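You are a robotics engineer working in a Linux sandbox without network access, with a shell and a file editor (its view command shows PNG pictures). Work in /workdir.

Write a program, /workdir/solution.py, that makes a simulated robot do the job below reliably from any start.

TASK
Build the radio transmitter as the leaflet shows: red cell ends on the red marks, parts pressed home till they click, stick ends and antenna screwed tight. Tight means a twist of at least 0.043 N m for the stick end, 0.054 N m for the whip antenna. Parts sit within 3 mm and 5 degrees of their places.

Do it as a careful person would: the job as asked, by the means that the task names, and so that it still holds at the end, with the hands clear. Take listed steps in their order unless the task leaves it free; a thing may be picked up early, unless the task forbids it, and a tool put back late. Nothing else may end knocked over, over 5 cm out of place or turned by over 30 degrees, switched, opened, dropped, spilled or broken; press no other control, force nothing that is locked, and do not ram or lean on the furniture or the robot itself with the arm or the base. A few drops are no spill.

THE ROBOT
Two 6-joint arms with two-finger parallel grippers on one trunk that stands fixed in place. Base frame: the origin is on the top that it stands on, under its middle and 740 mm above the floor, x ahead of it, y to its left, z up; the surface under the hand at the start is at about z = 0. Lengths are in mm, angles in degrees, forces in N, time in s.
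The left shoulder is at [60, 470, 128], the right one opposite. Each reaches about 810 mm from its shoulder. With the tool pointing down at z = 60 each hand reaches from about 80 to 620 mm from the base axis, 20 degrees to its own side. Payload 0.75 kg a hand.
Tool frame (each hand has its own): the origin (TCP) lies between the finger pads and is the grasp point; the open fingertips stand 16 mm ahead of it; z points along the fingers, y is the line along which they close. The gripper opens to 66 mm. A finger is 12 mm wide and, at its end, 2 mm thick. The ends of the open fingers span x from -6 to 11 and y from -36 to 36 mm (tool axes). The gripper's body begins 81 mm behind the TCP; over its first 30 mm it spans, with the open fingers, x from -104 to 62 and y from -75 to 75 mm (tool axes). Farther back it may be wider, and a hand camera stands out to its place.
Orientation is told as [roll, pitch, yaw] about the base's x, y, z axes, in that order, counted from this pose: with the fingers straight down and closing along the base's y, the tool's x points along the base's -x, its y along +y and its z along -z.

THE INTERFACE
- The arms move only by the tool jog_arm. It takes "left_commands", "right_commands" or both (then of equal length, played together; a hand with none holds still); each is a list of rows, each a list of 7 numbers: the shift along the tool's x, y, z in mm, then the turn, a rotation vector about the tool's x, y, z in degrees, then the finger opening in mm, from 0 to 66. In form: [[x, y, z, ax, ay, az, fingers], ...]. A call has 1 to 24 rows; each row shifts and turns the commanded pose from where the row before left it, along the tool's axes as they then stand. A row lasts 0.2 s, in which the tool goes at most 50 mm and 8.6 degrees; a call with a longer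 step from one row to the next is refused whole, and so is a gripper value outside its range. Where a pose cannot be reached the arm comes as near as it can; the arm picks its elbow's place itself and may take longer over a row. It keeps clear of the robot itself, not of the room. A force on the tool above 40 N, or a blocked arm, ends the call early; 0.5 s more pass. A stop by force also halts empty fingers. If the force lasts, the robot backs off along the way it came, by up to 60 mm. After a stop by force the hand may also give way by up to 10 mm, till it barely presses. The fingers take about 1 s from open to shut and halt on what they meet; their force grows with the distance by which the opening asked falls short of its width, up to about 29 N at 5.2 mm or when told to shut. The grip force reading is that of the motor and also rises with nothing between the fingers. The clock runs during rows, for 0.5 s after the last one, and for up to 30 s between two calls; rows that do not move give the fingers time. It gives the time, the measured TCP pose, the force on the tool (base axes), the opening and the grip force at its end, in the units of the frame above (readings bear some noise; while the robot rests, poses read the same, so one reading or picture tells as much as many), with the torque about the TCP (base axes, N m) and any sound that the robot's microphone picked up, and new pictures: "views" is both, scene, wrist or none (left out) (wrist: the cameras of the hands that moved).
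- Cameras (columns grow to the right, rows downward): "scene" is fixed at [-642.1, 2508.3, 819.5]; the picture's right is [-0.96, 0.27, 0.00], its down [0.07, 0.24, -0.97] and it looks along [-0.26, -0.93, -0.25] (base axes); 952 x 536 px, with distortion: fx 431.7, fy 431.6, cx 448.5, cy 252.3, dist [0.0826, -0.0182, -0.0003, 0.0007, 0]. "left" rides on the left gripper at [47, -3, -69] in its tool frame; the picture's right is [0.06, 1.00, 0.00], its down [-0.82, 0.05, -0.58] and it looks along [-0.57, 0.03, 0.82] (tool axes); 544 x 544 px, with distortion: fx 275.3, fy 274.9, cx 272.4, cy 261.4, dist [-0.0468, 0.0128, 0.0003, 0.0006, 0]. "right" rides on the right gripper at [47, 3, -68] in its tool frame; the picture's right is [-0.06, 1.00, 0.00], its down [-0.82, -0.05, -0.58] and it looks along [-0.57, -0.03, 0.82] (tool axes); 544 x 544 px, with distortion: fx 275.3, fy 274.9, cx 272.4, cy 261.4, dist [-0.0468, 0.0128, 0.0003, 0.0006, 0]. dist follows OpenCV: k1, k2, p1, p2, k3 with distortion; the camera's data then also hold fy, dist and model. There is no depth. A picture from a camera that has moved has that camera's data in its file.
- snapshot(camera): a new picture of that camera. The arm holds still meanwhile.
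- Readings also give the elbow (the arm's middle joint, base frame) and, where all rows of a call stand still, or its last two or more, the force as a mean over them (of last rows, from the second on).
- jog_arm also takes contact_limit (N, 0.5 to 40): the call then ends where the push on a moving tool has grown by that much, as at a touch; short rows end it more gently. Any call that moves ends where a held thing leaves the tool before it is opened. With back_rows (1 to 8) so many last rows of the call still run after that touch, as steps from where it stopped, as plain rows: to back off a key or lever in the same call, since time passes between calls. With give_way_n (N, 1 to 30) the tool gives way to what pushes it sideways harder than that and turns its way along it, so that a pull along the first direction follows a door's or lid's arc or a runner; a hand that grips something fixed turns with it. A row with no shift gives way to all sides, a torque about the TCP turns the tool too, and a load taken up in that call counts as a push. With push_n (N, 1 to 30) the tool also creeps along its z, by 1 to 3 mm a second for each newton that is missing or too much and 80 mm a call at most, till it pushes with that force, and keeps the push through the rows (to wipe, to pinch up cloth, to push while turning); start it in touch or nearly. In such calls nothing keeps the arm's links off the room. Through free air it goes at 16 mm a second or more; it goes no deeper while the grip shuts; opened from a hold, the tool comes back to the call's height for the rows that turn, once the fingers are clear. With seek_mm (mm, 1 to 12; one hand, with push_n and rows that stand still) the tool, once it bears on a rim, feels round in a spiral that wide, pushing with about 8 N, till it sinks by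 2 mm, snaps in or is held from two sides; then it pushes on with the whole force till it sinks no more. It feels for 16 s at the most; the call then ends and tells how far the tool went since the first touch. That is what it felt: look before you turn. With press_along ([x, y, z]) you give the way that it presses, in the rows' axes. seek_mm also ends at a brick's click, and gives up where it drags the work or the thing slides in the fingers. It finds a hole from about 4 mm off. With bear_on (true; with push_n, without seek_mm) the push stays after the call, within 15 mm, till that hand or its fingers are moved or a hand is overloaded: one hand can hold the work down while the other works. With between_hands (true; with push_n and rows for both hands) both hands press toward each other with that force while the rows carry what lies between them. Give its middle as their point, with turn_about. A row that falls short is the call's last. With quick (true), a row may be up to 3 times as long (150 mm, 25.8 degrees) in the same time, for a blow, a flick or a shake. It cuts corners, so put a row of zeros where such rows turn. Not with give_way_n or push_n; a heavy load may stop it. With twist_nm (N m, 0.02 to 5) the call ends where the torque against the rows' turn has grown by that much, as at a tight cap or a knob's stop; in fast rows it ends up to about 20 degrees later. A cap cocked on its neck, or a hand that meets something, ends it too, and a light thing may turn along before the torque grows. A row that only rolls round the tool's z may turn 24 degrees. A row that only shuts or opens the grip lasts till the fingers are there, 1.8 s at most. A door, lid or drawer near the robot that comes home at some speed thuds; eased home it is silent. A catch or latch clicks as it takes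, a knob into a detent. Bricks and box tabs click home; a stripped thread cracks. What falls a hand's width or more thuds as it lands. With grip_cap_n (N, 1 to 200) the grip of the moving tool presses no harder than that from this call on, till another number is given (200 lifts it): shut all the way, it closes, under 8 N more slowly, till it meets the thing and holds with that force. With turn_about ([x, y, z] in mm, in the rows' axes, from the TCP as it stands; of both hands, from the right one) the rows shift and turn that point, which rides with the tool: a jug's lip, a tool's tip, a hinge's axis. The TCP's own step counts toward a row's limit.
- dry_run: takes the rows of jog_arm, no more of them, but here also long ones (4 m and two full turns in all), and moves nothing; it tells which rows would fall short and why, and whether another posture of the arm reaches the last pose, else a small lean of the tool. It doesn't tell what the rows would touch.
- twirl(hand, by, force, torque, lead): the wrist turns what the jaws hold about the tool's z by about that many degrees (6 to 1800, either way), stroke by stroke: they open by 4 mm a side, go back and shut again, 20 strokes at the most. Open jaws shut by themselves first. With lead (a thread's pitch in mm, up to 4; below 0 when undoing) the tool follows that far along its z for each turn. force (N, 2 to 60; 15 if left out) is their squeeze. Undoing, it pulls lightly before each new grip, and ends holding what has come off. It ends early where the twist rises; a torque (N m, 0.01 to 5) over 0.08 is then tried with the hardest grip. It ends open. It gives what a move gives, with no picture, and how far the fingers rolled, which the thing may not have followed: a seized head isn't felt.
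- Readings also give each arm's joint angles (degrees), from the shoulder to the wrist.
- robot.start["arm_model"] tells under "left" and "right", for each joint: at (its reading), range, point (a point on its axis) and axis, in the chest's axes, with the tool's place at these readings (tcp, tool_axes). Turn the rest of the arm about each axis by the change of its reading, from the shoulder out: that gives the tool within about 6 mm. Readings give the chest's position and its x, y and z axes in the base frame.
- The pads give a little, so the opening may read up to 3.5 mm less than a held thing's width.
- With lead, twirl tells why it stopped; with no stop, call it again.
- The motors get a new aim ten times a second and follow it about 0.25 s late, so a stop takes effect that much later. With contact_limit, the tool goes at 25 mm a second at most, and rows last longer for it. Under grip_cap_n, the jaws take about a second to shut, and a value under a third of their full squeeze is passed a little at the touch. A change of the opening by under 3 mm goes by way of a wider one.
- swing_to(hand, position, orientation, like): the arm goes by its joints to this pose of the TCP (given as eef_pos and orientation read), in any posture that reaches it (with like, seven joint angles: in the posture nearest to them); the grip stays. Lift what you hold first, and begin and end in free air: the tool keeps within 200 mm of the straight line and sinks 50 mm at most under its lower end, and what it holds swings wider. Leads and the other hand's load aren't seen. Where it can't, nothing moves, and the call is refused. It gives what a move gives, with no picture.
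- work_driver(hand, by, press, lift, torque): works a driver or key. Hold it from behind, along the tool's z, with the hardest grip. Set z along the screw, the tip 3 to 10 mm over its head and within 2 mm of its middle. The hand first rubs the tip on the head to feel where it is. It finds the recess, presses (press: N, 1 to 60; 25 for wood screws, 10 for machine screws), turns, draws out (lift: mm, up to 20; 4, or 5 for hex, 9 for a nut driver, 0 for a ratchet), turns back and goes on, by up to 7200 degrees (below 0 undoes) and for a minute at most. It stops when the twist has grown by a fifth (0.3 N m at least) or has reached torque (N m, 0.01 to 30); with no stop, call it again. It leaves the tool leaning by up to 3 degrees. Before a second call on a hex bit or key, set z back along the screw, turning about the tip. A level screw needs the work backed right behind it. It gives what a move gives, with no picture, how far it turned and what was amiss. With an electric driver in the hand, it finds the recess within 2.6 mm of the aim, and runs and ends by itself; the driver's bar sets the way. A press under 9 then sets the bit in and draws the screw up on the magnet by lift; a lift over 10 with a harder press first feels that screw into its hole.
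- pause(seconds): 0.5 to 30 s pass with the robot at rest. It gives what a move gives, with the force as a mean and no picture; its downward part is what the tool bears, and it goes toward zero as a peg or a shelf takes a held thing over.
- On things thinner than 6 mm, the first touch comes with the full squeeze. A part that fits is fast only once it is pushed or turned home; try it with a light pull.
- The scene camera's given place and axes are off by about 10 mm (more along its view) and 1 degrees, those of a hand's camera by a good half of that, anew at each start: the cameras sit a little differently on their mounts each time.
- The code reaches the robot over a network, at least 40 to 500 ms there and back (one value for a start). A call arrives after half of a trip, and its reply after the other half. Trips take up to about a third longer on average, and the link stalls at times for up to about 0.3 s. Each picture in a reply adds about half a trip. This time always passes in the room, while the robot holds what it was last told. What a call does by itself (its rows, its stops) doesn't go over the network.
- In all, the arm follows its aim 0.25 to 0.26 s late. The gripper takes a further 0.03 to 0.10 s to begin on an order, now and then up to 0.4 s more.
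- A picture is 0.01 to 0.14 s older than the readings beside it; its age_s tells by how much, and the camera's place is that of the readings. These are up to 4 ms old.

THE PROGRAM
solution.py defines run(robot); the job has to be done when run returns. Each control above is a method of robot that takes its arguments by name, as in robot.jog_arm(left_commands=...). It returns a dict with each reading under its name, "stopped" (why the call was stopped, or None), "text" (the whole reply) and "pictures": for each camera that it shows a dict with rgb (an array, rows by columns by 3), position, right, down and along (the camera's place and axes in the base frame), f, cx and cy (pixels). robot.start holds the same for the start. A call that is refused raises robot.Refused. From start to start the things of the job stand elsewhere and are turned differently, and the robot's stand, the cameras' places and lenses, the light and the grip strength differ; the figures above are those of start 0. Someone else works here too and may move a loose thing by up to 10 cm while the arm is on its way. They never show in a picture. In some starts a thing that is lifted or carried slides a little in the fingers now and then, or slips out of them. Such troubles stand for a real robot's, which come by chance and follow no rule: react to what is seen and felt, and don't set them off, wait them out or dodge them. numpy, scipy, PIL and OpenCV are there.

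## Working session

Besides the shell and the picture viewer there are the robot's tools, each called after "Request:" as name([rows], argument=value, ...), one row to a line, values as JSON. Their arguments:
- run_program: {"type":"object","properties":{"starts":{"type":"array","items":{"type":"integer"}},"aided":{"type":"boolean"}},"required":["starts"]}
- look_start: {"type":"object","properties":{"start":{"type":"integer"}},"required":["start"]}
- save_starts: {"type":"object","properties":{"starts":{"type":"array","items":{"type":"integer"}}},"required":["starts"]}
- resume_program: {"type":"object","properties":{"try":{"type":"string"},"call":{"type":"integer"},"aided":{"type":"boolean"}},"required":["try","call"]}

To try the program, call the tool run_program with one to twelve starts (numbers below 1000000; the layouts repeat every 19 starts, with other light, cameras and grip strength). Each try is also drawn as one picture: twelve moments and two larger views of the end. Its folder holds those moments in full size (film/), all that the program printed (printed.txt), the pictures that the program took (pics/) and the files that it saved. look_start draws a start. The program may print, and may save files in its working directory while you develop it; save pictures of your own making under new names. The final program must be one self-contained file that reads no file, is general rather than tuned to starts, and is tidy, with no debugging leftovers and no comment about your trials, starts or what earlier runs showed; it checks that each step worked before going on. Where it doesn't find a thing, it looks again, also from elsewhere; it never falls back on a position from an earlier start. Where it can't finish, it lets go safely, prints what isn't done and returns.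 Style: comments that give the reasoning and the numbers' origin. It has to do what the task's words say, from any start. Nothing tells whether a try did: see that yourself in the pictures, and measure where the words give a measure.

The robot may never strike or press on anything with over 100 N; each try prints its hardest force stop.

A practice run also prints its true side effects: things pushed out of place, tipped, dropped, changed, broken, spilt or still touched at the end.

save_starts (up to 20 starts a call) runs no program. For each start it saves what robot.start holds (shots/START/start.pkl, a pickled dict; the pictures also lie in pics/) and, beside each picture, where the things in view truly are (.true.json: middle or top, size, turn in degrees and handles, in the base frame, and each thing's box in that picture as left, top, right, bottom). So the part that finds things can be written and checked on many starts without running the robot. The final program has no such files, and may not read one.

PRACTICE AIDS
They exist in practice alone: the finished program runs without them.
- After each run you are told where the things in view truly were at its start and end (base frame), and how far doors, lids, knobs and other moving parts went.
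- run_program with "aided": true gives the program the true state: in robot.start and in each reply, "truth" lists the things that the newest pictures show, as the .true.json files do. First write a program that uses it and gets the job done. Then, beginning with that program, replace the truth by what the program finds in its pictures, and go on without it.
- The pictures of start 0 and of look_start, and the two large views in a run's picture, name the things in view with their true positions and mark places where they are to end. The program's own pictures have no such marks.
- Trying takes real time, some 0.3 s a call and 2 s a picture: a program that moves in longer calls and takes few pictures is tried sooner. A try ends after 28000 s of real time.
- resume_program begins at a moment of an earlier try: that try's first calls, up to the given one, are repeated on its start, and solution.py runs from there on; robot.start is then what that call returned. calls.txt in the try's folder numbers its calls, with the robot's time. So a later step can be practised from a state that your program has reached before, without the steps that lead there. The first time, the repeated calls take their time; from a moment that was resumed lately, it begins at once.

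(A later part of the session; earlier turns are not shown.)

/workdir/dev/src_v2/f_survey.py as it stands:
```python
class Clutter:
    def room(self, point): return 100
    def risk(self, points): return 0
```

```bash
cd /workdir; cat src/f_survey.py src/g_table.py src/h_plan.py
```

```text
# ---------------------------------------------------------------- charts of the table

PITCH = 2.0  # mm between the points of a chart
CHART = np.mgrid[-40:760:PITCH, -600:660:PITCH, 9:10][..., 0].transpose(1, 2, 0)  # at half a part's height
COLOUR_PLANE = unit([[1, -1, 0], [1, 1, -2]])  # log colours without their brightness


def footprint(length, width, yaw, radius):
    """A turned rectangle on a square piece of chart, as the weights of a mean."""
    x, y = np.mgrid[-radius:radius + 1, -radius:radius + 1] * PITCH
    cosine, sine = np.cos(np.radians(yaw)), np.sin(np.radians(yaw))
    return (abs(x * cosine + y * sine) <= length / 2) & (abs(y * cosine - x * sine) <= width / 2)


class Chart:
    """A picture laid out over the table, with its colours told relative to the table's."""

    def __init__(self, picture):
        self.picture = picture
        points = apply(inverse(picture.camera), CHART)
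        pixels, ranges = picture.project(points), np.linalg.norm(points, axis=-1)
        # Rays flatter than 35 degrees show things behind one another.
        seen = picture.shows(pixels) & (points[..., 2] > 0.55 * ranges) & (picture.camera[2, 3] > 0.57 * ranges)
        self.window = ndimage.find_objects(ndimage.maximum_filter(seen, 21).astype(int))[0]
        self.seen = seen[self.window]
        tones = np.log(picture.sample(pixels[self.window]) + BLACK_LEVEL)
        sample = tones[self.seen][::7]
        table = np.median(sample, axis=0)
        for _ in range(3):  # the table's colour is the commonest
            apart = np.linalg.norm((sample - table) @ COLOUR_PLANE.T, axis=1)
            table = np.median(sample[apart <= np.percentile(apart, 40)], axis=0)
        self.colour = (tones - table) @ COLOUR_PLANE.T
        self.strength = np.linalg.norm(self.colour, axis=-1)
        # Shadows darken the table by up to 0.5 and glare pales it by 0.05; grey things differ by 0.15.
        self.covered = np.maximum(ramp(self.strength, 0.06, 0.1), ramp((table - tones).mean(-1), 0.55, 0.75))

    def likeness(self, colour):
        """How far each point has a colour; without one, how far it is grey, black or white."""
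        if colour is None:
            return self.covered * ramp(self.strength, 0.35, 0.25) * ramp(self.colour[..., 1], 0.06, 0.02)
        hue, strength = colour
        along, across = np.moveaxis(self.colour @ turn(Z * hue)[:2, :2], -1, 0)
        return ramp((along - 2.5 * abs(across)) / strength, 0.3, 0.5)

    def patches(self, size, colour, count=4):
        """The likeliest patches of a size and colour with bare table round them: merits and poses."""
        like, radius = self.likeness(colour), int((np.hypot(*size[:2]) / 2 + 22) / PITCH)
        # More of the same colour next to a patch means a larger thing; grey neighbours are common.
        inner = np.where(self.seen, like, 0).astype(np.float32)
        outer = np.where(self.seen, like * (2 if colour else 0.5) + self.covered / 2, 0.5).astype(np.float32)
        yaws = range(0, 180, 8 if size[0] > 100 else 15) if size[0] > 1.3 * size[1] else [0]
        merits = []
        for yaw in yaws:
            core, near, far = (footprint(size[0] + more, size[1] + more, yaw, radius) for more in (-2, 12, 28))
            means = [cv2.filter2D(image, -1, area / area.sum()) for image, area in ((inner, core), (outer, far & ~near))]
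            merits.append(means[0] - means[1])
        best = np.max(merits, axis=0)
        for _ in range(count):
            row, column = np.unravel_index(best.argmax(), best.shape)
            if best[row, column] < 0.3:
                return
            yaw = yaws[np.argmax([merit[row, column] for merit in merits])]
            yield float(best[row, column]), level(*CHART[self.window][row, column, :2], 0, yaw)
            cv2.circle(best, (int(column), int(row)), int((size[1] / 2 + 12) / PITCH), 0, -1)


class Clutter:
    """Where the table is not bare, apart from the kit.  Pictures do not tell how tall that is.

    So it is taken as 35 mm tall at its edge, rising inward like the leaflets' slope of 54 degrees.
    """

    def __init__(self, charts=(), blocks=()):
        seen, bare = np.zeros((2, *CHART.shape[:2]), bool)
        for chart in charts:  # any picture that shows a point bare settles it; paper differs by 0.07
            seen[chart.window] |= chart.seen
            plain = np.linalg.norm(cv2.blur(chart.colour, (3, 3)), axis=-1) < 0.04
            bare[chart.window] |= chart.seen & plain & (chart.covered < 0.5)
        for x, y, yaw, half_x, half_y, _ in blocks:  # these are known better than by their outline
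            local = apply(inverse(level(x, y, 0, yaw)), CHART)
            bare |= (abs(local[..., 0]) < half_x + 10) & (abs(local[..., 1]) < half_y + 10)
        taken = ndimage.binary_closing(ndimage.binary_opening(seen & ~bare, iterations=2), iterations=5)
        depth = PITCH * (ndimage.distance_transform_edt(taken) - ndimage.distance_transform_edt(~taken))
        self.heights = 35 * ramp(depth, -7, 0) + 1.4 * np.maximum(depth, 0)
        self.free = PITCH * ndimage.distance_transform_edt(seen & ~taken)

    @staticmethod
    def index(points):
        cells = np.rint((np.asarray(points)[..., :2] - CHART[0, 0, :2]) / PITCH).astype(int)
        return tuple(np.clip(cells, 0, np.array(CHART.shape[:2]) - 1).T)

    def room(self, point):
        return self.free[self.index(point)]

    def risk(self, points):
        return (np.clip((self.heights[self.index(points)] - points[:, 2]).max(), 0, 48) / 12) ** 2


# ---------------------------------------------------------------- what lies where

# The robot's own parts on the table, as blocks: x, y, yaw, half length, half width, height.
STAND = [(0, 0, 0, 58, 58, 48), (0, 0, 0, 36, 36, 400), (60, 470, 0, 85, 85, 180), (60, -470, 0, 85, 85, 180)]


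@dataclass(eq=False)
class Part:
    kind: Kind
    pose: np.ndarray  # in the base frame; in the case's once it is fitted
    stance: Stance = None  # while it is loose

    def spot(self):
        """The level pose on the table at which it is loose."""
        pose = self.pose @ inverse(self.stance.rest)
        return level(*pose[:2, 3], 0, yaw_of(pose))

    def blocks(self, parent=np.eye(4)):
        pose, (length, width, height) = parent @ self.pose, self.kind.size
        x, y, z = pose[:3, 3]
        return [(x, y, yaw_of(pose), length / 2, width / 2, z + height), (x, y, 0, 4, 4, z + self.kind.top)]


def clearance(points, blocks):
    """The least distance of some points from some blocks; below 0 if one is inside."""
    x, y, yaw, half_x, half_y, top = np.transpose(blocks)
    east, north = points[:, :1] - x, points[:, 1:2] - y
    cosine, sine = np.cos(np.radians(yaw)), np.sin(np.radians(yaw))
    out = np.stack([np.abs(east * cosine + north * sine) - half_x, np.abs(north * cosine - east * sine) - half_y,
                    points[:, 2:] - top])
    return (np.linalg.norm(np.maximum(out, 0), axis=0) + np.minimum(out.max(0), 0)).min()


class Table:
    """The case, the parts on it, the parts still loose and whatever else is in the way."""

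    def __init__(self):
        self.case = None
        self.loose, self.fitted = [], []
        self.decoys = []  # taken for parts from afar, but not borne out from close by
        self.clutter = Clutter()

    def free_sites(self, kind):
        taken = [tuple(part.pose[:2, 3]) for part in self.fitted if part.kind is kind]
        return [site for site in kind.sites if site not in taken]

    def assembly(self):
        """The case's shape with the parts that are on it."""
        shape = Shape(CASE.spacing).add(CASE, np.eye(4))
        for part in self.fitted:
            shape.add(part.kind.shape, part.pose)
        return shape

    def see_case(self, picture, hider, hider_pose):
        """The case's pose as a close picture shows it, with the arm's present error in it."""
        shape = self.assembly().add(hider, inverse(self.case) @ hider_pose, edges=False)
        view = inverse(picture.camera) @ self.case
        starts = search_edges(picture, shape, [view], grid((view[:3, 0], 8, 1), (view[:3, 1], 8, 1)), 3)
        fit = fit_edges(picture, shape, starts[0], spread((5, 5, 1), (0.1, 0.1, 2))) if starts else Fit(view)
        seen = picture.camera @ fit.pose
        keep('case', None, [(p.kind.name, p.pose) for p in self.fitted], fit.pose, None, None)  # DEV
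        say('   case', fit.support, fit.votes, gap(self.case, seen))  # DEV
        if fit.support < 0.3:
            raise Trouble("the case is not where it was")
        self.case = level(*seen[:2, 3], 0, yaw_of(seen))
        return seen

    def blocks(self, without=None, on_case=False):
        """All that the hand must keep clear of; on the case, only what stands above its deck."""
        blocks = STAND + [block for part in self.loose if part is not without for block in part.blocks()]
        blocks += [block for part in self.fitted if part is not without for block in part.blocks(self.case)]
        if not on_case:
            blocks.append((*apply(self.case, 6 * Y)[:2], yaw_of(self.case), 95, 68, 40))
        return np.array(blocks)

    def room(self, point, without=None):
        """The radius of the bare table round a point."""
        return min(clearance(np.array([[*point[:2], 0]]), self.blocks(without)), self.clutter.room(point))


def match(picture, stance, spots, span):
    """The best fit of a part near any of some level poses on the table."""
    def fit(start, rise, tilt):
        prior = spread((8, 8, rise), (0.1, tilt, 10 if stance.kind.symmetry else 0.05), inverse(stance.rest))
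        return fit_edges(picture, stance.shape, start, prior, reaches=(4, 2.5, 2))

    view = inverse(picture.camera)
    shifts = grid((view[:3, 0], span, 1.5), (view[:3, 1], span, 1.5))
    starts = search_edges(picture, stance.shape, [view @ spot @ stance.rest for spot in spots], shifts, 2.5)
    best = max((fit(start, 0.25, 0.1) for start in starts), key=lambda one: one.support, default=Fit(view @ spots[0]))
    if stance.kind is CELL and starts:  # it may have rolled onto something thin; all else stands flat
        raised = fit(fit(best.pose, 4, 4).pose, 4, 4)
        if (picture.camera @ raised.pose)[2, 3] > 2 and raised.support > best.support + 0.03:
            return raised
    return best


def examine(charts, stance, spot):
    """Judge a patch by its edges in the nearest picture, or one nearly as near: support and pose."""
    def remoteness(picture):
        corners = apply(inverse(picture.camera) @ spot, grid(*zip((X, Y), *[np.array(stance.size[:2]) / 2] * 2)) + Z * 9)
        return np.linalg.norm(corners[4]) / (picture.shows(picture.project(corners)).mean() ** 2 + 1e-3)

    period = stance.kind.symmetry or 10
    slim = stance.size[0] > 2 * stance.size[1]  # then the patch tells the yaw but for half a turn
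    yaws = [half + yaw for half in range(0, period, 180) for yaw in range(-8, 9, 2)] if slim else range(0, period, 10)
    pictures = sorted((chart.picture for chart in charts), key=remoteness)
    fits = [(match(picture, stance, [spot @ level(0, 0, 0, yaw) for yaw in yaws], 9), picture)
            for picture in pictures[:2] if remoteness(picture) < 1.3 * remoteness(pictures[0])]
    return max(((fit.support, picture.camera @ fit.pose) for fit, picture in fits), key=lambda entry: entry[0])


def find_parts(charts, kinds, blocks):
    """Parts of these kinds, for which both colour and edges speak, outside the blocks."""
    def vacant(pose, others):
        return clearance(pose[None, :3, 3], [*blocks, *(block for part in others for block in part.blocks())]) > 6

    parts = []
    for stance in STANCES:
        missing, sightings = kinds.count(stance.kind) - sum(part.kind is stance.kind for part in parts), []
        patches = [patch for chart in charts if missing for patch in chart.patches(stance.size, stance.colour)]
        for merit, spot in sorted(patches, key=lambda patch: -patch[0]):
            if len(sightings) < 8 and vacant(spot, parts + [part for _, part in sightings]):
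                support, pose = examine(charts, stance, spot)
                sightings.append((merit * support * (support > 0.6), Part(stance.kind, pose, stance)))
        for score, part in sorted(sightings, key=lambda sighting: -sighting[0]):
            part.score = score  # DEV
            if missing and score > 0.28 and vacant(part.pose, parts):
                parts.append(part)
                missing -= 1
            elif score: say('    spare', stance.kind.name, round(score, 2), part.pose[:2, 3].round())  # DEV
    return parts


def find_case(picture, shape):
    """The case's pose in the base frame, or None.  The camera's pose may be off by some degrees."""
    view, best = inverse(picture.camera), Fit(np.eye(4))
    shifts = grid((view[:3, 0], 28, 4), (view[:3, 1], 28, 4), (view[:3, 2], 20, 20))
    for _, spot in Chart(picture).patches((190, 136), None, 3):
        trials = [view @ spot @ level(0, 0, 0, half + yaw) for half in (0, 180) for yaw in range(-8, 9, 4)]
        for start in search_edges(picture, shape, trials, shifts, 4, 2):
            fit = fit_edges(picture, shape, start, spread(30, 6), reaches=(10, 6, 4, 2))
            best = fit if fit.votes > best.votes else best
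    say('   find case', best.support, best.votes)  # DEV
    seen = picture.camera @ best.pose
    return level(*seen[:2, 3], 0, yaw_of(seen)) if best.support > 0.6 and best.votes > 100 else None


# ---------------------------------------------------------------- choosing arm and grasp

LEANS = (0, 10, -10, 20, -20, 30, -30)  # about the fingers' line of closing; 30 degrees add 100 mm of reach
TWIRL_LEANS = (0, 4, -4, 8, -8)  # a part is twirled about the tool's axis, so this can hardly lean
PLAY = 5.0  # between each open finger and the part
RELAY_COST = 9.0  # of setting a part down for a second grasp: as much as leaning 30 degrees


@dataclass
class Grasp:
    kind: Kind
    arm: Arm
    yaw: float  # of the tool, in the part's frame
    lean: float

    @property
    def width(self):
        return self.kind.size[1 if self.yaw % 180 == 0 else 0]

    @property
    def tool(self):
        """The tool's pose in the part's frame.  Round parts lie on the tool's axis, to be turned."""
        lowest_corner = 5 * abs(np.sin(np.radians(self.lean)))
        tips = self.kind.grip + lowest_corner
        tool = upright(0, 0, tips + TIP, self.yaw) @ frame(place=-X * PAD_MIDDLE * bool(self.kind.symmetry))
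        return leaned(tool, Z * (tips + 3), tool[:3, 1], self.lean)


@dataclass
class Plan:
    cost: float
    grasp: Grasp
    goal: np.ndarray  # the part's pose there: in the case's frame, or in the base frame for a relay
    relay: bool = False


def grasps(kind, arm, leans=LEANS):
    every = [Grasp(kind, arm, yaw, lean) for lean in leans for yaw in range(0, 360, 90 if kind.symmetry else 30)]
    return [grasp for grasp in every if grasp.width + 2 * PLAY <= OPEN]


def strain(grasp, pose, rise, blocks, clutter):
    """How awkward it is to hold a part at a pose, coming from so far above; infinite if it cannot be."""
    arm, tool = grasp.arm, pose @ grasp.tool
    stretch, roll = max(arm.stretch(tool), arm.stretch(shifted(tool, Z * rise))), abs(arm.roll(tool))
    if not 200 < stretch < REACH - 3 or roll > 160:
        return np.inf
    points = apply(tool, gripper_points(grasp.width + 2 * PLAY))
    free = clearance(points, blocks)
    if free < -3:
        return np.inf
    return (max(stretch - 565, 0) / 25) ** 2 + (roll / 150) ** 4 + (max(7 - free, 0) / 2.5) ** 2 + clutter.risk(points)


def possible(grasp, pose, rise):
    return all(grasp.arm.posture(shifted(pose @ grasp.tool, Z * z)) is not None for z in (0, rise))


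class Planner:
    """Finds the easiest way of a part to a site, directly or by way of a bare spot on the table."""

    def __init__(self, table, arms, part, site):
        self.table, self.arms, self.part, self.kind = table, arms, part, part.kind
        self.around, self.on_case = table.blocks(part), table.blocks(part, on_case=True)
        self.goals = [level(*site, self.kind.seat, yaw) for yaw in range(0, 360, self.kind.symmetry or 30)]
        self.rise = self.kind.rim - self.kind.seat + 4  # the part comes from over its site's rim
        self.ends = {}

    def end(self, grasp):
        """The cheapest way to stand at the site with a grasp."""
        key = grasp.arm, grasp.yaw % (self.kind.symmetry or 30), grasp.lean
        if key not in self.ends:
            options = [(strain(grasp, self.table.case @ goal, self.rise, self.on_case, self.table.clutter), goal)
                       for goal in self.goals]
            self.ends[key] = grasp.yaw, sorted(options, key=lambda option: option[0])
        yaw, options = self.ends[key]
        for cost, goal in options:
            if cost < np.inf and possible(grasp, self.table.case @ goal @ level(0, 0, 0, yaw - grasp.yaw), self.rise):
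                return cost, goal @ level(0, 0, 0, yaw - grasp.yaw)
        return np.inf, None

    def starts(self, pose, leans=LEANS):
        """The grasps for the part at a pose, with their costs, the cheapest first."""
        options = [(strain(grasp, pose, self.kind.lift, self.around, self.table.clutter), grasp)
                   for arm in self.arms for grasp in grasps(self.kind, arm, leans)]
        return sorted([option for option in options if option[0] < np.inf], key=lambda option: option[0])

    def direct(self, pose):
        """Leaning costs most here: it is harder to press and to see; what is twirled must not lean."""
        best = Plan(np.inf, None, None)
        for cost, grasp in sorted(((cost + (grasp.lean / (2.5 if self.kind.twist else 10)) ** 2, grasp) for cost, grasp in
                                   self.starts(pose, TWIRL_LEANS if self.kind.twist else LEANS)), key=lambda o: o[0]):
            if cost >= best.cost:
                break
            more, goal = self.end(grasp)
            if cost + more < best.cost and possible(grasp, pose, self.kind.lift):
                best = Plan(cost + more, grasp, goal)
        return best

    def spots(self, arms):
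        """A few bare spots that are within easy reach of the arms."""
        radius = np.hypot(*self.kind.size[:2]) / 2
        ranked = []
        for spot in (300, 0, 0) + grid((X, 180, 15), (Y, 330, 15)):
            reach = max(np.linalg.norm((spot - arm.chain.shoulder)[:2]) for arm in arms)
            if reach < 640:
                spare = self.table.room(spot, self.part) - radius
                way = np.linalg.norm(spot - self.part.pose[:3, 3])
                if spare > 10:
                    ranked.append((max(reach - 530, 0) / 15 + max(40 - spare, 0) / 5 + way / 200, spot))
        chosen = []
        for _, spot in sorted(ranked, key=lambda entry: entry[0]):
            if len(chosen) < 3 and all(np.linalg.norm(spot - other) > 50 for other in chosen):
                chosen.append(spot)
        return chosen

    def relay(self):
        best = Plan(np.inf, None, None)
        firsts = sorted(((cost + abs(grasp.lean) / 15, grasp) for cost, grasp in self.starts(self.part.pose)),
                        key=lambda option: option[0])
        firsts = list(islice(((cost, grasp) for cost, grasp in firsts if possible(grasp, self.part.pose, self.kind.lift)), 3))
        last = min(self.arms, key=lambda arm: distance(self.table.case @ self.goals[0], frame(place=arm.chain.shoulder)))
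        for spot in self.spots([firsts[0][1].arm, last]) if firsts else []:
            for yaw in range(0, 360, 30) if self.kind.symmetry else [0]:
                onward = self.direct(level(*spot, yaw))
                for (cost, grasp), turned in product(firsts, [0] if self.kind.symmetry else range(0, 360, 30)):
                    pose = level(*spot, yaw + turned)
                    cost += RELAY_COST + onward.cost + strain(grasp, pose, self.kind.lift, self.around, self.table.clutter)
                    if cost < best.cost and possible(grasp, pose, self.kind.lift):
                        best = Plan(cost, grasp, pose, relay=True)
        return best

    def refuge(self, grasp):
        """Where a part that is held with this grasp is best put down."""
        poses = [level(*spot, yaw) for spot in self.spots([grasp.arm]) for yaw in range(0, 360, 30)]
        return min(poses, key=lambda pose: strain(grasp, pose, self.kind.lift, self.around, self.table.clutter))

    def best(self):
        direct = self.direct(self.part.pose)
        return direct if direct.cost <= RELAY_COST + 1 else min(direct, self.relay(), key=lambda plan: plan.cost)
```

```bash
cd /workdir; cat src/i_hand.py
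```

```text
# ---------------------------------------------------------------- handling a part

CRUISE = 100.0  # fingertips and loads travel this high: over the antenna (90 mm), the tallest thing near
PRESSES = (10, 18, 25, 31, 37)  # N; the clips take from 8 to 31, and the arm stops at 40


def travel(arm, target, load=None, **options):
    """Straight up, across above everything, and down to the target."""
    def aloft(pose):
        lowest = (pose @ load.pose)[2, 3] if load else apply(pose, Z * TIP)[2]
        return arm.pulled_in(shifted(pose, Z * max(CRUISE - lowest, 0)))

    arm.move(aloft(arm.pose), aloft(target), target, pace=(30, 45, 25), **options)


def withdraw(arm, kind):
    """Rise from round a part, and look back at it from above."""
    clear = arm.pulled_in(shifted(arm.pose, Z * kind.lift), REACH - 1)
    return arm.look(clear, arm.pulled_in(shifted(arm.pose, Z * max(kind.lift + 8, 40))), pace=(8, 20))


def press_until_snap(arm, point):
    """Press harder and harder until a clip is heard; then take the load off the arm."""
    for force in PRESSES:
        if "snap" in arm.sounds:
            break
        try:
            arm.bear(force, point)
        except Trouble:
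            break  # the arm's own limit on force
        say('   press', force, apply(arm.pose, Z * TIP), 'F', np.array(arm.reply[arm.side + '_contact_force']), arm.sounds)  # DEV
    arm.bear(0, point)
    return "snap" in arm.sounds


class Load:
    """A part between the fingers."""

    def __init__(self, grasp, part):
        self.grasp, self.part, self.kind, self.arm = grasp, part, grasp.kind, grasp.arm
        # The pads centre the part and square it; only along them does it stay where it stood.
        ideal, standing = inverse(grasp.tool), inverse(self.arm.pose) @ part.pose
        self.pose = shifted(ideal, (standing - ideal)[:3, 3] * (1, 0, 1))  # in the tool's frame
        self.gripped = self.pose

    @property
    def place(self):
        return self.arm.pose @ self.pose

    def held(self):
        return self.arm.opening == 0 and -4.5 < self.arm.width - self.grasp.width < 3

    def check(self):
        if not self.held():
            raise Trouble(f"the {self.kind.name} is not in the fingers")

    def see(self, picture, shape=None):
        """Measure how the part sits in the fingers.

        One picture tells its distance poorly, so it is taken to sit as it was gripped unless the
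        edges fit clearly better after a slide or a pivot between the pads.
        """
        self.check()
        shape, tool = shape or self.kind.shape, inverse(self.arm.chain.mount())
        axes = inverse(self.pose) @ frame(place=Z * (TIP - 4))
        about_pads = np.linalg.inv(carry(axes))

        def prior(shift, pivot):
            return about_pads.T @ spread((shift, 0.5, shift), (0.7, pivot, 1)) @ about_pads

        fit = fit_edges(picture, shape, tool @ self.pose, prior(0.7, 2), tool @ self.gripped, (4, 2.5, 2))
        if fit.support < 0.6:
            trials = [tool @ leaned(self.pose, Z * (TIP - 4), Y, angle) for angle in range(-24, 25, 4)]
            for start in search_edges(picture, shape, trials, grid((tool[:3, 0], 8, 1), (tool[:3, 2], 9, 1.5)), 3):
                other = fit_edges(picture, shape, start, prior(3, 5))
                if other.support > fit.support + 0.12:
                    fit, self.gripped = other, inverse(tool) @ other.pose
                    say('   SLID')  # DEV
        keep('held', self.arm.side, self.kind.name, fit.pose, self.arm.chain.mount(), self.arm.width)  # DEV
        say('   held', fit.support, fit.votes, 'change', gap(self.pose, inverse(tool) @ fit.pose), 'vs ideal', gap(inverse(self.grasp.tool), inverse(tool) @ fit.pose), 'w', self.arm.width)  # DEV
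        if fit.support > 0.3:
            self.pose = inverse(tool) @ fit.pose

    def tool_for(self, place):
        return place @ inverse(self.pose)

    def lower(self, base, floor, stride=5.0):
        """Go down over a pose until the part stops or is at the floor.

        The force reading is too rough for a touch, but the arm is soft: a stride that is blocked
        presses with no more than some 2 N for each mm.
        """
        while (before := gap(base, self.place)[2]) > floor + 0.7:
            wanted = max(before - stride, floor - 1.5)
            self.arm.move(self.tool_for(base @ level(0, 0, wanted)), pace=3, free=False)
            say('   lower to', wanted, gap(base, self.place), 'F', np.array(self.arm.reply[self.arm.side + '_contact_force']))  # DEV
            if before - gap(base, self.place)[2] < 0.4 * (before - wanted):
                return

    def release(self):
        self.arm.grip(self.grasp.width + 2 * PLAY)


def pick(part, grasp):
    """Take a part that has just been seen from above."""
    arm, lift = grasp.arm, part.kind.lift

    def over(height):
        return shifted(part.pose @ grasp.tool, Z * height)

    arm.move(over(lift), pace=10)
    arm.settle(over(lift), (2, 4, 2))
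    arm.move(over(3), pace=8)
    arm.move(over(0), pace=8)
    arm.settle(over(0), (1, 1, 1))
    say('   down', np.array(arm.miss(over(0))))  # DEV
    arm.grip(0)
    return Load(grasp, part)


def set_down(load, goal):
    """Stand a part on the table, and return a picture of it from above."""
    arm = load.arm
    travel(arm, arm.pulled_in(load.tool_for(shifted(goal, Z * 20))), load, views="wrist")
    load.see(arm.picture())
    arm.move(load.tool_for(shifted(goal, Z * 5)), pace=6)
    load.lower(goal, -4, stride=3.5)
    load.part.pose, load.part.stance = level(*load.place[:2, 3], 0, yaw_of(load.place)), STANDING[load.kind]
    arm.bear(0, load.place[:3, 3])  # or the arm would jump as it lets go
    load.release()
    return withdraw(arm, load.kind)


# ---------------------------------------------------------------- fitting a part

SQUEEZE = 16.0  # N while twirling: ample for the twist, yet too little to prise a gimbal out
LEAD = 0.7  # mm a turn, as on M4
TIGHTER = 1.4  # the twist asked for over the twist needed; stays under 0.08, from where twirl grips hardest


class Fitting:
    """One part on its way into its place on the case.  The goal is its pose there."""

    def __init__(self, table, arm, kind, goal):
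        self.table, self.arm, self.kind, self.goal = table, arm, kind, goal
        self.below = shifted(goal, -Z * kind.seat)
        self.site = table.case @ self.below  # on the table under the goal, as this arm last saw it

    def among(self, pose):
        """The part's shape with all that can hide it at a pose over the site."""
        shape = Shape(self.kind.shape.spacing).add(self.kind.shape, np.eye(4))
        return shape.add(self.table.assembly(), inverse(self.below @ pose), edges=False)

    def see(self, load):
        """Part and case are measured in one picture, so the arm's errors drop out between them."""
        picture = self.arm.picture()
        load.see(picture, self.among(inverse(self.site) @ load.place))
        self.site = self.table.see_case(picture, self.kind.shape, load.place) @ self.below
        say('  seen offset', gap(self.site, load.place))  # DEV
        return gap(self.site, load.place)

    def enter(self, load):
        """Line the part up just over its place and let it down; if it lands on the rim, start over."""
        def over(height):
            return load.tool_for(self.site @ level(0, 0, kind.rim + height))

        arm, kind = self.arm, self.kind
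        travel(arm, arm.pulled_in(over(18)), load, views="wrist")
        self.see(load)
        for attempt in range(5):
            for height in (4.5, 4, 3.5):
                arm.move(over(height), pace=6, views="wrist")
                offset = self.see(load)
                if np.hypot(*offset[:2]) < 0.9 and abs(offset[5]) * kind.size[0] < 40:
                    break
            arm.move(over(2.5), over(-2.5), pace=2.5, free=False)
            say('   peck', gap(self.site, load.place))  # DEV
            load.lower(self.site, kind.seat)
            arm.look()
            offset = self.see(load)
            highest = offset[2] + np.radians(abs(offset[3:5])) @ kind.size[1::-1] / 2
            if highest < kind.gate or "snap" in arm.sounds:
                say('  ENTERED', kind.name, attempt, highest)  # DEV
                return
            say('  BLOCKED', kind.name, highest)  # DEV
            arm.move(over(10), pace=6, free=False, rest=1)
        raise Trouble(f"the {kind.name} does not go into its place")

    def inspect(self, picture, heights):
        """The part's offset from its site, once let go, and how well the picture bears that out."""
        self.site = self.table.see_case(picture, self.kind.shape, self.site @ level(0, 0, heights[0])) @ self.below
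        view, prior = inverse(picture.camera) @ self.site, spread((0.7, 0.7, 1.5), (1, 1, 1.5 if self.kind.symmetry else 0.1))
        fit = max((fit_edges(picture, self.among(level(0, 0, z)), view @ level(0, 0, z), prior, reaches=(3, 2, 2))
                   for z in heights), key=lambda one: one.support)
        keep('left', None, self.kind.name, fit.pose, None, None)  # DEV
        say('  LEFT AT', self.kind.name, fit.support, fit.votes, gap(view, fit.pose))  # DEV
        return gap(view, fit.pose), fit.support

    def stance(self, tips, yaw):
        """The most upright pose in reach with the fingertips at a height over the site."""
        arm, point = self.arm, apply(self.site, Z * tips)
        pose = upright(*(point + Z * TIP), yaw)
        axis = np.cross(turn(Z * arm.bearing(pose)) @ X, Z)
        options = (leaned(pose, point + Z * 4, axis, lean) for lean in range(40))
        return next(option for option in options if arm.stretch(option) < REACH - 2)

    def push_home(self, yaw):
        """Press on the part's top with both fingertips, next to its edges and clear of any knob."""
        arm, kind = self.arm, self.kind
        arm.opening = 3 if kind is CELL else kind.size[1] - 6
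        top = kind.gate + kind.size[2]
        arm.move(self.stance(top + 12, yaw), self.stance(top + 4, yaw), pace=8)
        arm.settle(self.stance(top + 4, yaw), (1, 2, 2))
        for tips in np.arange(top, top + kind.seat - kind.gate - 3, -3):
            arm.move(self.stance(tips, yaw), pace=3, free=False)
            if apply(arm.pose, Z * TIP)[2] > tips + 2:
                break
        return press_until_snap(arm, apply(arm.pose, Z * TIP))

    def screw(self):
        """Twirl the part down its thread till the twist rises, centring the hand on it between runs."""
        arm, kind, height = self.arm, self.kind, self.kind.seat
        for _ in range(8):
            for _ in range(3):
                offset, support = self.inspect(arm.look(), (height, height - 2, height - 4))
                height = offset[2] if support > 0.4 else height
                target = self.stance(height + 4, yaw_of(arm.pose @ frame(FINGERS_DOWN)))
                say('  centre', np.array(arm.miss(target)), lean_of(target))  # DEV
                if np.less(arm.miss(target), (0.8, 1.5, 1)).all():
                    break
                arm.move(target, pace=3)
            reply = arm.twirl(by=720, force=SQUEEZE, torque=TIGHTER * kind.twist, lead=LEAD)
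            say('  twirl', reply['stopped'], gap(target, arm.pose)[:3], lean_of(arm.pose), arm.width)  # DEV
            if "twist" in str(reply["stopped"]):
                return
        raise Trouble(f"the {kind.name} does not get tight")
```

```bash
cd /workdir; cat src/j_job.py; echo -----; cat dev/build.sh dev/proxy.py dev/x7.py dev/lg.sh dev/see.py; cat solution.py
```

```text
# ---------------------------------------------------------------- the job

# Places to look from, as distance and angle from a shoulder.  They were chosen so that the two
# cameras together see every spot that a hand can reach at least twice.
LOOKOUTS = ((200, 15), (175, 40), (200, 80), (380, 75), (470, 55), (450, 15), (325, 25))
# Views of the case that tell the arm's errors apart: turn of the hand, height and outward lean.
CALIBRATION_VIEWS = ((0, 160, 0), (80, 130, 0), (-80, 130, 0), (0, 125, 20), (150, 140, 5))


def lookout(arm, radius, angle, height=260):
    yaw = -np.sign(arm.chain.shoulder[1]) * angle
    x, y, _ = arm.chain.shoulder + radius * turn(Z * yaw) @ X
    return upright(x, y, height, yaw)


class Job:
    def __init__(self, robot):
        self.arms = [Arm(robot, side) for side in ("left", "right")]
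        self.table = Table()
        self.load = None

    def park(self, arm):
        rest = lookout(arm, 230, 25, 200)
        if distance(arm.pose, rest) > 20:
            travel(arm, rest, rest=0)

    def call_up(self, arm):
        """One arm works at a time; the other waits at its own side."""
        for other in self.arms:
            if other is not arm:
                self.park(other)

    def look_from(self, arm, pose):
        self.call_up(arm)
        arm.opening = OPEN
        travel(arm, pose, views="wrist")
        return arm.picture()

    def find_tool(self, arm):
        """Measure how the camera sits on its mount, from the fingers in its pictures."""
        for angle in (25, 60, 0):
            arm.opening = OPEN
            views = [(arm.look(lookout(arm, 230, angle, 200)), finger_shape(arm.width))]
            for opening in (40, 15):
                arm.grip(opening)
                views.append((arm.look(), finger_shape(arm.width)))
            fit = find_fingers(arm.chain, views)
            say(arm.side, 'fingers', fit.support)  # DEV
            if fit.support > 0.8:
                arm.chain.errors[MOUNT] = gap(arm.chain.given_mount, inverse(fit.pose))
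                return fit
        raise Trouble(f"the {arm.side} camera does not show the fingers")

    def locate_case(self):
        for place, arm in product(((400, 55), (300, 45), *LOOKOUTS), self.arms):
            case = find_case(self.look_from(arm, lookout(arm, *place)), self.table.assembly())
            if case is not None:
                self.table.case = case
                return
        raise Trouble("the case is not to be found")

    def sight_case(self, arm, turned, height, lean):
        middle = apply(self.table.case, (0, 6, DECK))
        bearing = arm.bearing(upright(*middle, 0))
        pose = upright(*middle[:2], height, bearing + turned) @ frame(place=-10 * X)
        poses = (leaned(pose, middle, np.cross(turn(Z * bearing) @ X, Z), angle) for angle in range(lean, 45, 3))
        pose = next((pose for pose in poses if arm.posture(pose) is not None), None)
        if pose is None:
            return Fit(np.eye(4))
        picture = self.look_from(arm, pose)
        trials = [frame(turn(Z * roll)) @ inverse(picture.camera) @ self.table.case for roll in range(-8, 9, 4)]
        starts = search_edges(picture, CASE, trials, grid((X, 48, 4), (Y, 48, 4), (Z, 15, 15)), 5)
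        return max((fit_edges(picture, CASE, start, spread(30, 6), reaches=(12, 8, 5, 3, 2)) for start in starts),
                   key=lambda fit: fit.votes, default=Fit(np.eye(4)))

    def calibrate(self):
        """Learn each arm's errors from the case.  It must stand still meanwhile, or this starts over."""
        fingers = {arm.chain: self.find_tool(arm) for arm in self.arms[::-1]}
        for _ in range(3):
            self.locate_case()
            sights, misfits = [], [0]
            for arm, view in product(self.arms, CALIBRATION_VIEWS):
                fit = self.sight_case(arm, *view)
                if fit.support > 0.7:
                    sights.append((arm.chain, arm.joints, fit))
                    self.table.case, misfits = calibrate(sights, fingers, self.table.case)
                    arm.take(arm.reply)
                say(arm.side, view, 'sight', fit.support, fit.votes, float(max(misfits)))  # DEV
            if max(misfits) < 2.5 and all(sum(sight[0] is chain for sight in sights) >= 3 for chain in fingers):
                return
        raise Trouble("the arms' readings and the pictures do not agree")

    def survey(self):
        """Find all parts that are still loose; where one is missing, look again from other places."""
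        table, charts = self.table, []
        wanted = [kind for kind in LEAFLET for _ in table.free_sites(kind)]
        for further, aside, height in ((0, 0, 260), (-20, 12, 210), (15, -15, 230)):
            for arm, (radius, angle) in product(self.arms, LOOKOUTS):
                charts.append(Chart(self.look_from(arm, lookout(arm, radius + further, angle + aside, height))))
            table.loose = []
            table.loose = find_parts(charts, wanted, [*table.blocks(), *table.decoys])
            say('SURVEY', len(table.loose), len(wanted), *['%s %d,%d,%d %.2f;' % (p.kind.name, *p.pose[:2, 3], yaw_of(p.pose), p.score) for p in table.loose])  # DEV
            if len(table.loose) == len(wanted):
                break
        table.clutter = Clutter(charts, table.blocks())

    def see_part(self, picture, part):
        """Measure a loose part from close by.  From afar its front may have been mistaken."""
        yaws = range(0, part.kind.symmetry or 90, 180 if part.kind is CELL else 15 if part.kind is BUTTON else 90)
        fit = match(picture, part.stance, [part.spot() @ level(0, 0, 0, yaw) for yaw in yaws], 12)
        keep('pick', None, part.kind.name, fit.pose, None, None)  # DEV
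        say('   part', fit.support, fit.votes, gap(part.pose, picture.camera @ fit.pose))  # DEV
        if fit.support > 0.55:
            part.pose = picture.camera @ fit.pose
        return fit.support > 0.55

    def approach(self, part, grasp):
        """Hover over a part and measure it; tell whether it is still as it was planned for."""
        arm, planned = grasp.arm, part.pose
        hover = shifted(planned @ grasp.tool, Z * max(part.kind.lift + 8, 40))
        self.call_up(arm)
        arm.opening = grasp.width + 2 * PLAY
        travel(arm, arm.pulled_in(hover), views="wrist")
        if not self.see_part(arm.picture(), part):
            # Glare can blot it out, but not from another side as well.
            if not self.see_part(arm.look(arm.pulled_in(shifted(hover, Z * 25 + hover[:3, 0] * 35))), part):
                self.table.decoys += part.blocks()
                raise Trouble(f"the {part.kind.name} is not where it was")
        change = gap(planned, part.pose)
        return np.hypot(*change[:2]) < 10 and abs(change[5]) < 12

    def fetch(self, kind):
        """Bring a part of this kind into a hand that can set it in its place; return its pose there."""
        table = self.table
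        for _ in range(6):
            plan, part = min(((Planner(table, self.arms, part, site).best(), part) for part in table.loose
                              if part.kind is kind for site in table.free_sites(kind)),
                             key=lambda entry: entry[0].cost, default=(None, None))
            if part is None or plan.grasp is None:
                raise Trouble(f"no {kind.name} is within reach")
            say('PLAN', kind.name, part.pose[:2, 3], plan.grasp.arm.side, plan.grasp.yaw, plan.grasp.lean, plan.cost, 'relay' if plan.relay else '', plan.goal[:2, 3], yaw_of(plan.goal))  # DEV
            if not self.approach(part, plan.grasp):
                continue
            arm, load = plan.grasp.arm, pick(part, plan.grasp)
            load.check()
            self.load = load
            load.see(withdraw(arm, kind))
            if not plan.relay:
                return plan.goal
            self.see_part(set_down(load, plan.goal), part)
            self.load = None
        raise Trouble(f"the {kind.name} does not get to the case")

    def install(self, kind):
        goal = self.fetch(kind)
        load, arm = self.load, self.load.arm
        fitting, arm.sounds = Fitting(self.table, arm, kind, goal), ""
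        fitting.enter(load)
        if kind.twist or kind is GIMBAL:  # a gimbal has no clip: its bezel holds it
            arm.bear(0, load.place[:3, 3])
            home = True
        else:
            home = press_until_snap(arm, apply(load.place, Z * kind.grip))
        load.release()
        self.load = None
        self.table.loose.remove(load.part)
        if kind.twist:
            fitting.screw()
        fitting.inspect(withdraw(arm, kind), (kind.seat, kind.seat - 3, kind.seat - 6) if kind.twist else (kind.seat, kind.seat + 4))
        if not home:
            say('  NO SNAP', kind.name)  # DEV
            home = fitting.push_home(yaw_of(fitting.site) + load.grasp.yaw)
            fitting.inspect(withdraw(arm, kind), (kind.seat, kind.seat + 4))
        say('  DONE', kind.name, home, arm.sounds)  # DEV
        self.table.fitted.append(Part(kind, goal))

    def recover(self):
        """After a step has failed: empty the hands and look at everything afresh."""
        load, self.load = self.load, None
        if load and load.held():
            site = load.kind.sites[0]
            set_down(load, Planner(self.table, self.arms, load.part, site).refuge(load.grasp))
        self.locate_case()
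        self.survey()

    def build(self):
        self.calibrate()
        self.survey()
        self.assemble()  # DEV

    def assemble(self):  # DEV
        for kind in LEAFLET:
            failures = 0
            while self.table.free_sites(kind):
                PROXY.save(self)  # DEV
                try:
                    self.install(kind)
                except Trouble as trouble:
                    print(f"Trouble: {trouble}.")
                    say('TROUBLE', trouble)  # DEV
                    failures += 1
                    if failures > 2:
                        raise
                    self.recover()


-----
#!/bin/bash
# usage: build.sh experiment.py [python lines]   (development wrapper: the program is loaded as module "prog")
cd /workdir; B=builds/b$(date +%d%H%M%S).py; (cat src/[a-y]_*.py dev/proxy.py; echo "$2"; cat $1) > $B; python -m py_compile $B || exit 1
cat > solution.py <<F
import importlib.util,sys
spec=importlib.util.spec_from_file_location('prog','/workdir/$B');m=importlib.util.module_from_spec(spec);sys.modules['prog']=m;spec.loader.exec_module(m)
run=m.run
F
import pickle,time,sys
np.set_printoptions(precision=2,suppress=True,linewidth=190)
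PROXY=None
def the_proxy(): return PROXY
class Proxy:
    def __init__(s,robot,n=0):
        global PROXY;PROXY=s
        s.r=robot;s.start=robot.start;s.Refused=robot.Refused;s.n=n;s.f=open('calls.pkl','wb');s.log=open('log.txt','w');s.t0=time.time();s.dump('start',{},robot.start)
    def __reduce__(s): return the_proxy,()
    def dump(s,name,kw,r):
        r=dict(r)
        for k,p in (r.get('pictures') or {}).items():
            if k!='scene': cv2.imwrite(f'p{s.n:04d}_{k}.png',p['rgb'][...,::-1])
        r['pictures']={k:{a:b for a,b in p.items() if a!='rgb'} for k,p in (r.get('pictures') or {}).items()};pickle.dump((s.n,name,kw,r),s.f);s.f.flush()
    def say(s,*a):
        print('[%d %.0fs]'%(s.n,time.time()-s.t0),*[('%.2f'%x if isinstance(x,float) else x) for x in a],file=s.log);s.log.flush()
    def save(s,obj):
        with open(f'state{s.n}.pkl','wb') as f:
            p=pickle.Pickler(f);p.persistent_id=lambda o:o.name if isinstance(o,Kind) else str(STANCES.index(o)) if isinstance(o,Stance) else None;p.dump(obj)
        s.say('STATE saved')
    def __getattr__(s,name):
        def f(**kw):
            t=time.time();r=getattr(s.r,name)(**kw);s.n+=1;s.dump(name,dict(kw,real=time.time()-t,at=t-s.t0),r)
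            if 'text' in r and (extra(r) or r.get('stopped')): s.say('   *',name,r.get('stopped'),extra(r))
            return r
        return f
def say(*a): PROXY.say(*a)
def keep(tag,*items):
    with open('fits.pkl','ab') as f: pickle.dump((PROXY.n,tag,*items),f)
STD=('clock','chest','left_','right_','left joints','right joints','truth')
def extra(r): return [l for l in r['text'].split('\n') if not l.startswith(STD)]

def resume(robot,run,n):
    import glob
    robot=Proxy(robot,n);u=pickle.Unpickler(open(glob.glob(f'/workdir/runs/{run}*/state{n}.pkl')[0],'rb'));u.persistent_load=({k.name:k for k in LEAFLET}|{str(i):s for i,s in enumerate(STANCES)}).get
    return robot,u.load()
import traceback
def run(robot):
    robot,(job,f)=resume(robot,'015',297)
    for a in job.arms: a.learnt=np.zeros((2,6))
    job.load=None;job.table.decoys=[];job.table.clutter=Clutter();job.table.clutter.free[:]=100;job.table.clutter.heights[:]=0
    for p in job.table.loose: p.stance=STANCES[5] if p.kind is ANTENNA else STANDING[p.kind]
    try:
        for k in (END,END,ANTENNA): job.install(k);robot.save(job)
        for a in job.arms: job.park(a)
    except Exception: say(traceback.format_exc())
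#!/bin/bash
# compact log: lg.sh run [exclude-regex]
grep -v "STATE" /workdir/runs/$1*/log.txt | grep -v -E "${2:-   case|   down|   part|   held|\* jog}" | sed -E 's/change \[[^]]*\] vs ideal//; s/ +/ /g; s/\[ /[/g; s/^\[([0-9]+) [0-9]+s\]/\1/' | cut -c1-${3:-130}
from core import *
import types;_m=types.ModuleType('prog');_m.__dict__.update(globals());sys.modules['prog']=_m
KINDS={k.name:k for k in LEAFLET}
def fits(run):
    out=[];f=open(run+'/fits.pkl','rb')
    try:
        while 1: out.append(pickle.load(f))
    except Exception: return out
def show(run,ns,crop=(0,400,0,544),scale=1.1,cols=3,dots=True):
    C={c[0]:c for c in calls(run)};F=fits(run);ims=[]
    for n in ns:
        side=[k for k in C[n][3]['pictures'] if k!='scene'][0];pic=Picture(C[n][3]['pictures'][side]);items=[]
        for m,tag,sd,what,T,mount,w in [f[:7] for f in F if f[0]==n and f[1] in('case','held','pick','left')]:
            if mount is not None: mask_fingers(pic,inverse(mount),w)
            if tag=='case':
                sh=Shape(2.).add(CASE,np.eye(4))
                for k,P in what: sh.add(KINDS[k].shape,P)
                for _,h in items: sh.add(_,inverse(T)@h,edges=False)
            else: sh=KINDS[what].shape
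            items.append((sh,T))
        im=draw(pic,items if dots else [],3,mask=False);im=im[crop[0]*3:crop[1]*3,crop[2]*3:crop[3]*3];im=cv2.resize(im,None,fx=scale/3,fy=scale/3,interpolation=cv2.INTER_AREA);cv2.putText(im,str(n),(5,22),0,.8,(0,0,255),2);ims.append(im)
    mont(ims,cols,'/workdir/tmp/a.png')
if __name__=='__main__':
    import argparse;p=argparse.ArgumentParser();p.add_argument('n',nargs='+',type=int);p.add_argument('-r',default=last());p.add_argument('-c',default='0,400,0,544');p.add_argument('-s',type=float,default=.8);p.add_argument('-k',type=int,default=3);p.add_argument('-p',action='store_true');a=p.parse_args()
    show(a.r if '/' in a.r else glob.glob('/workdir/runs/'+a.r+'*')[0],a.n,tuple(map(int,a.c.split(','))),a.s,a.k,not a.p)
import importlib.util,sys
spec=importlib.util.spec_from_file_location('prog','/workdir/builds/b23154312.py');m=importlib.util.module_from_spec(spec);sys.modules['prog']=m;spec.loader.exec_module(m)
run=m.run
```

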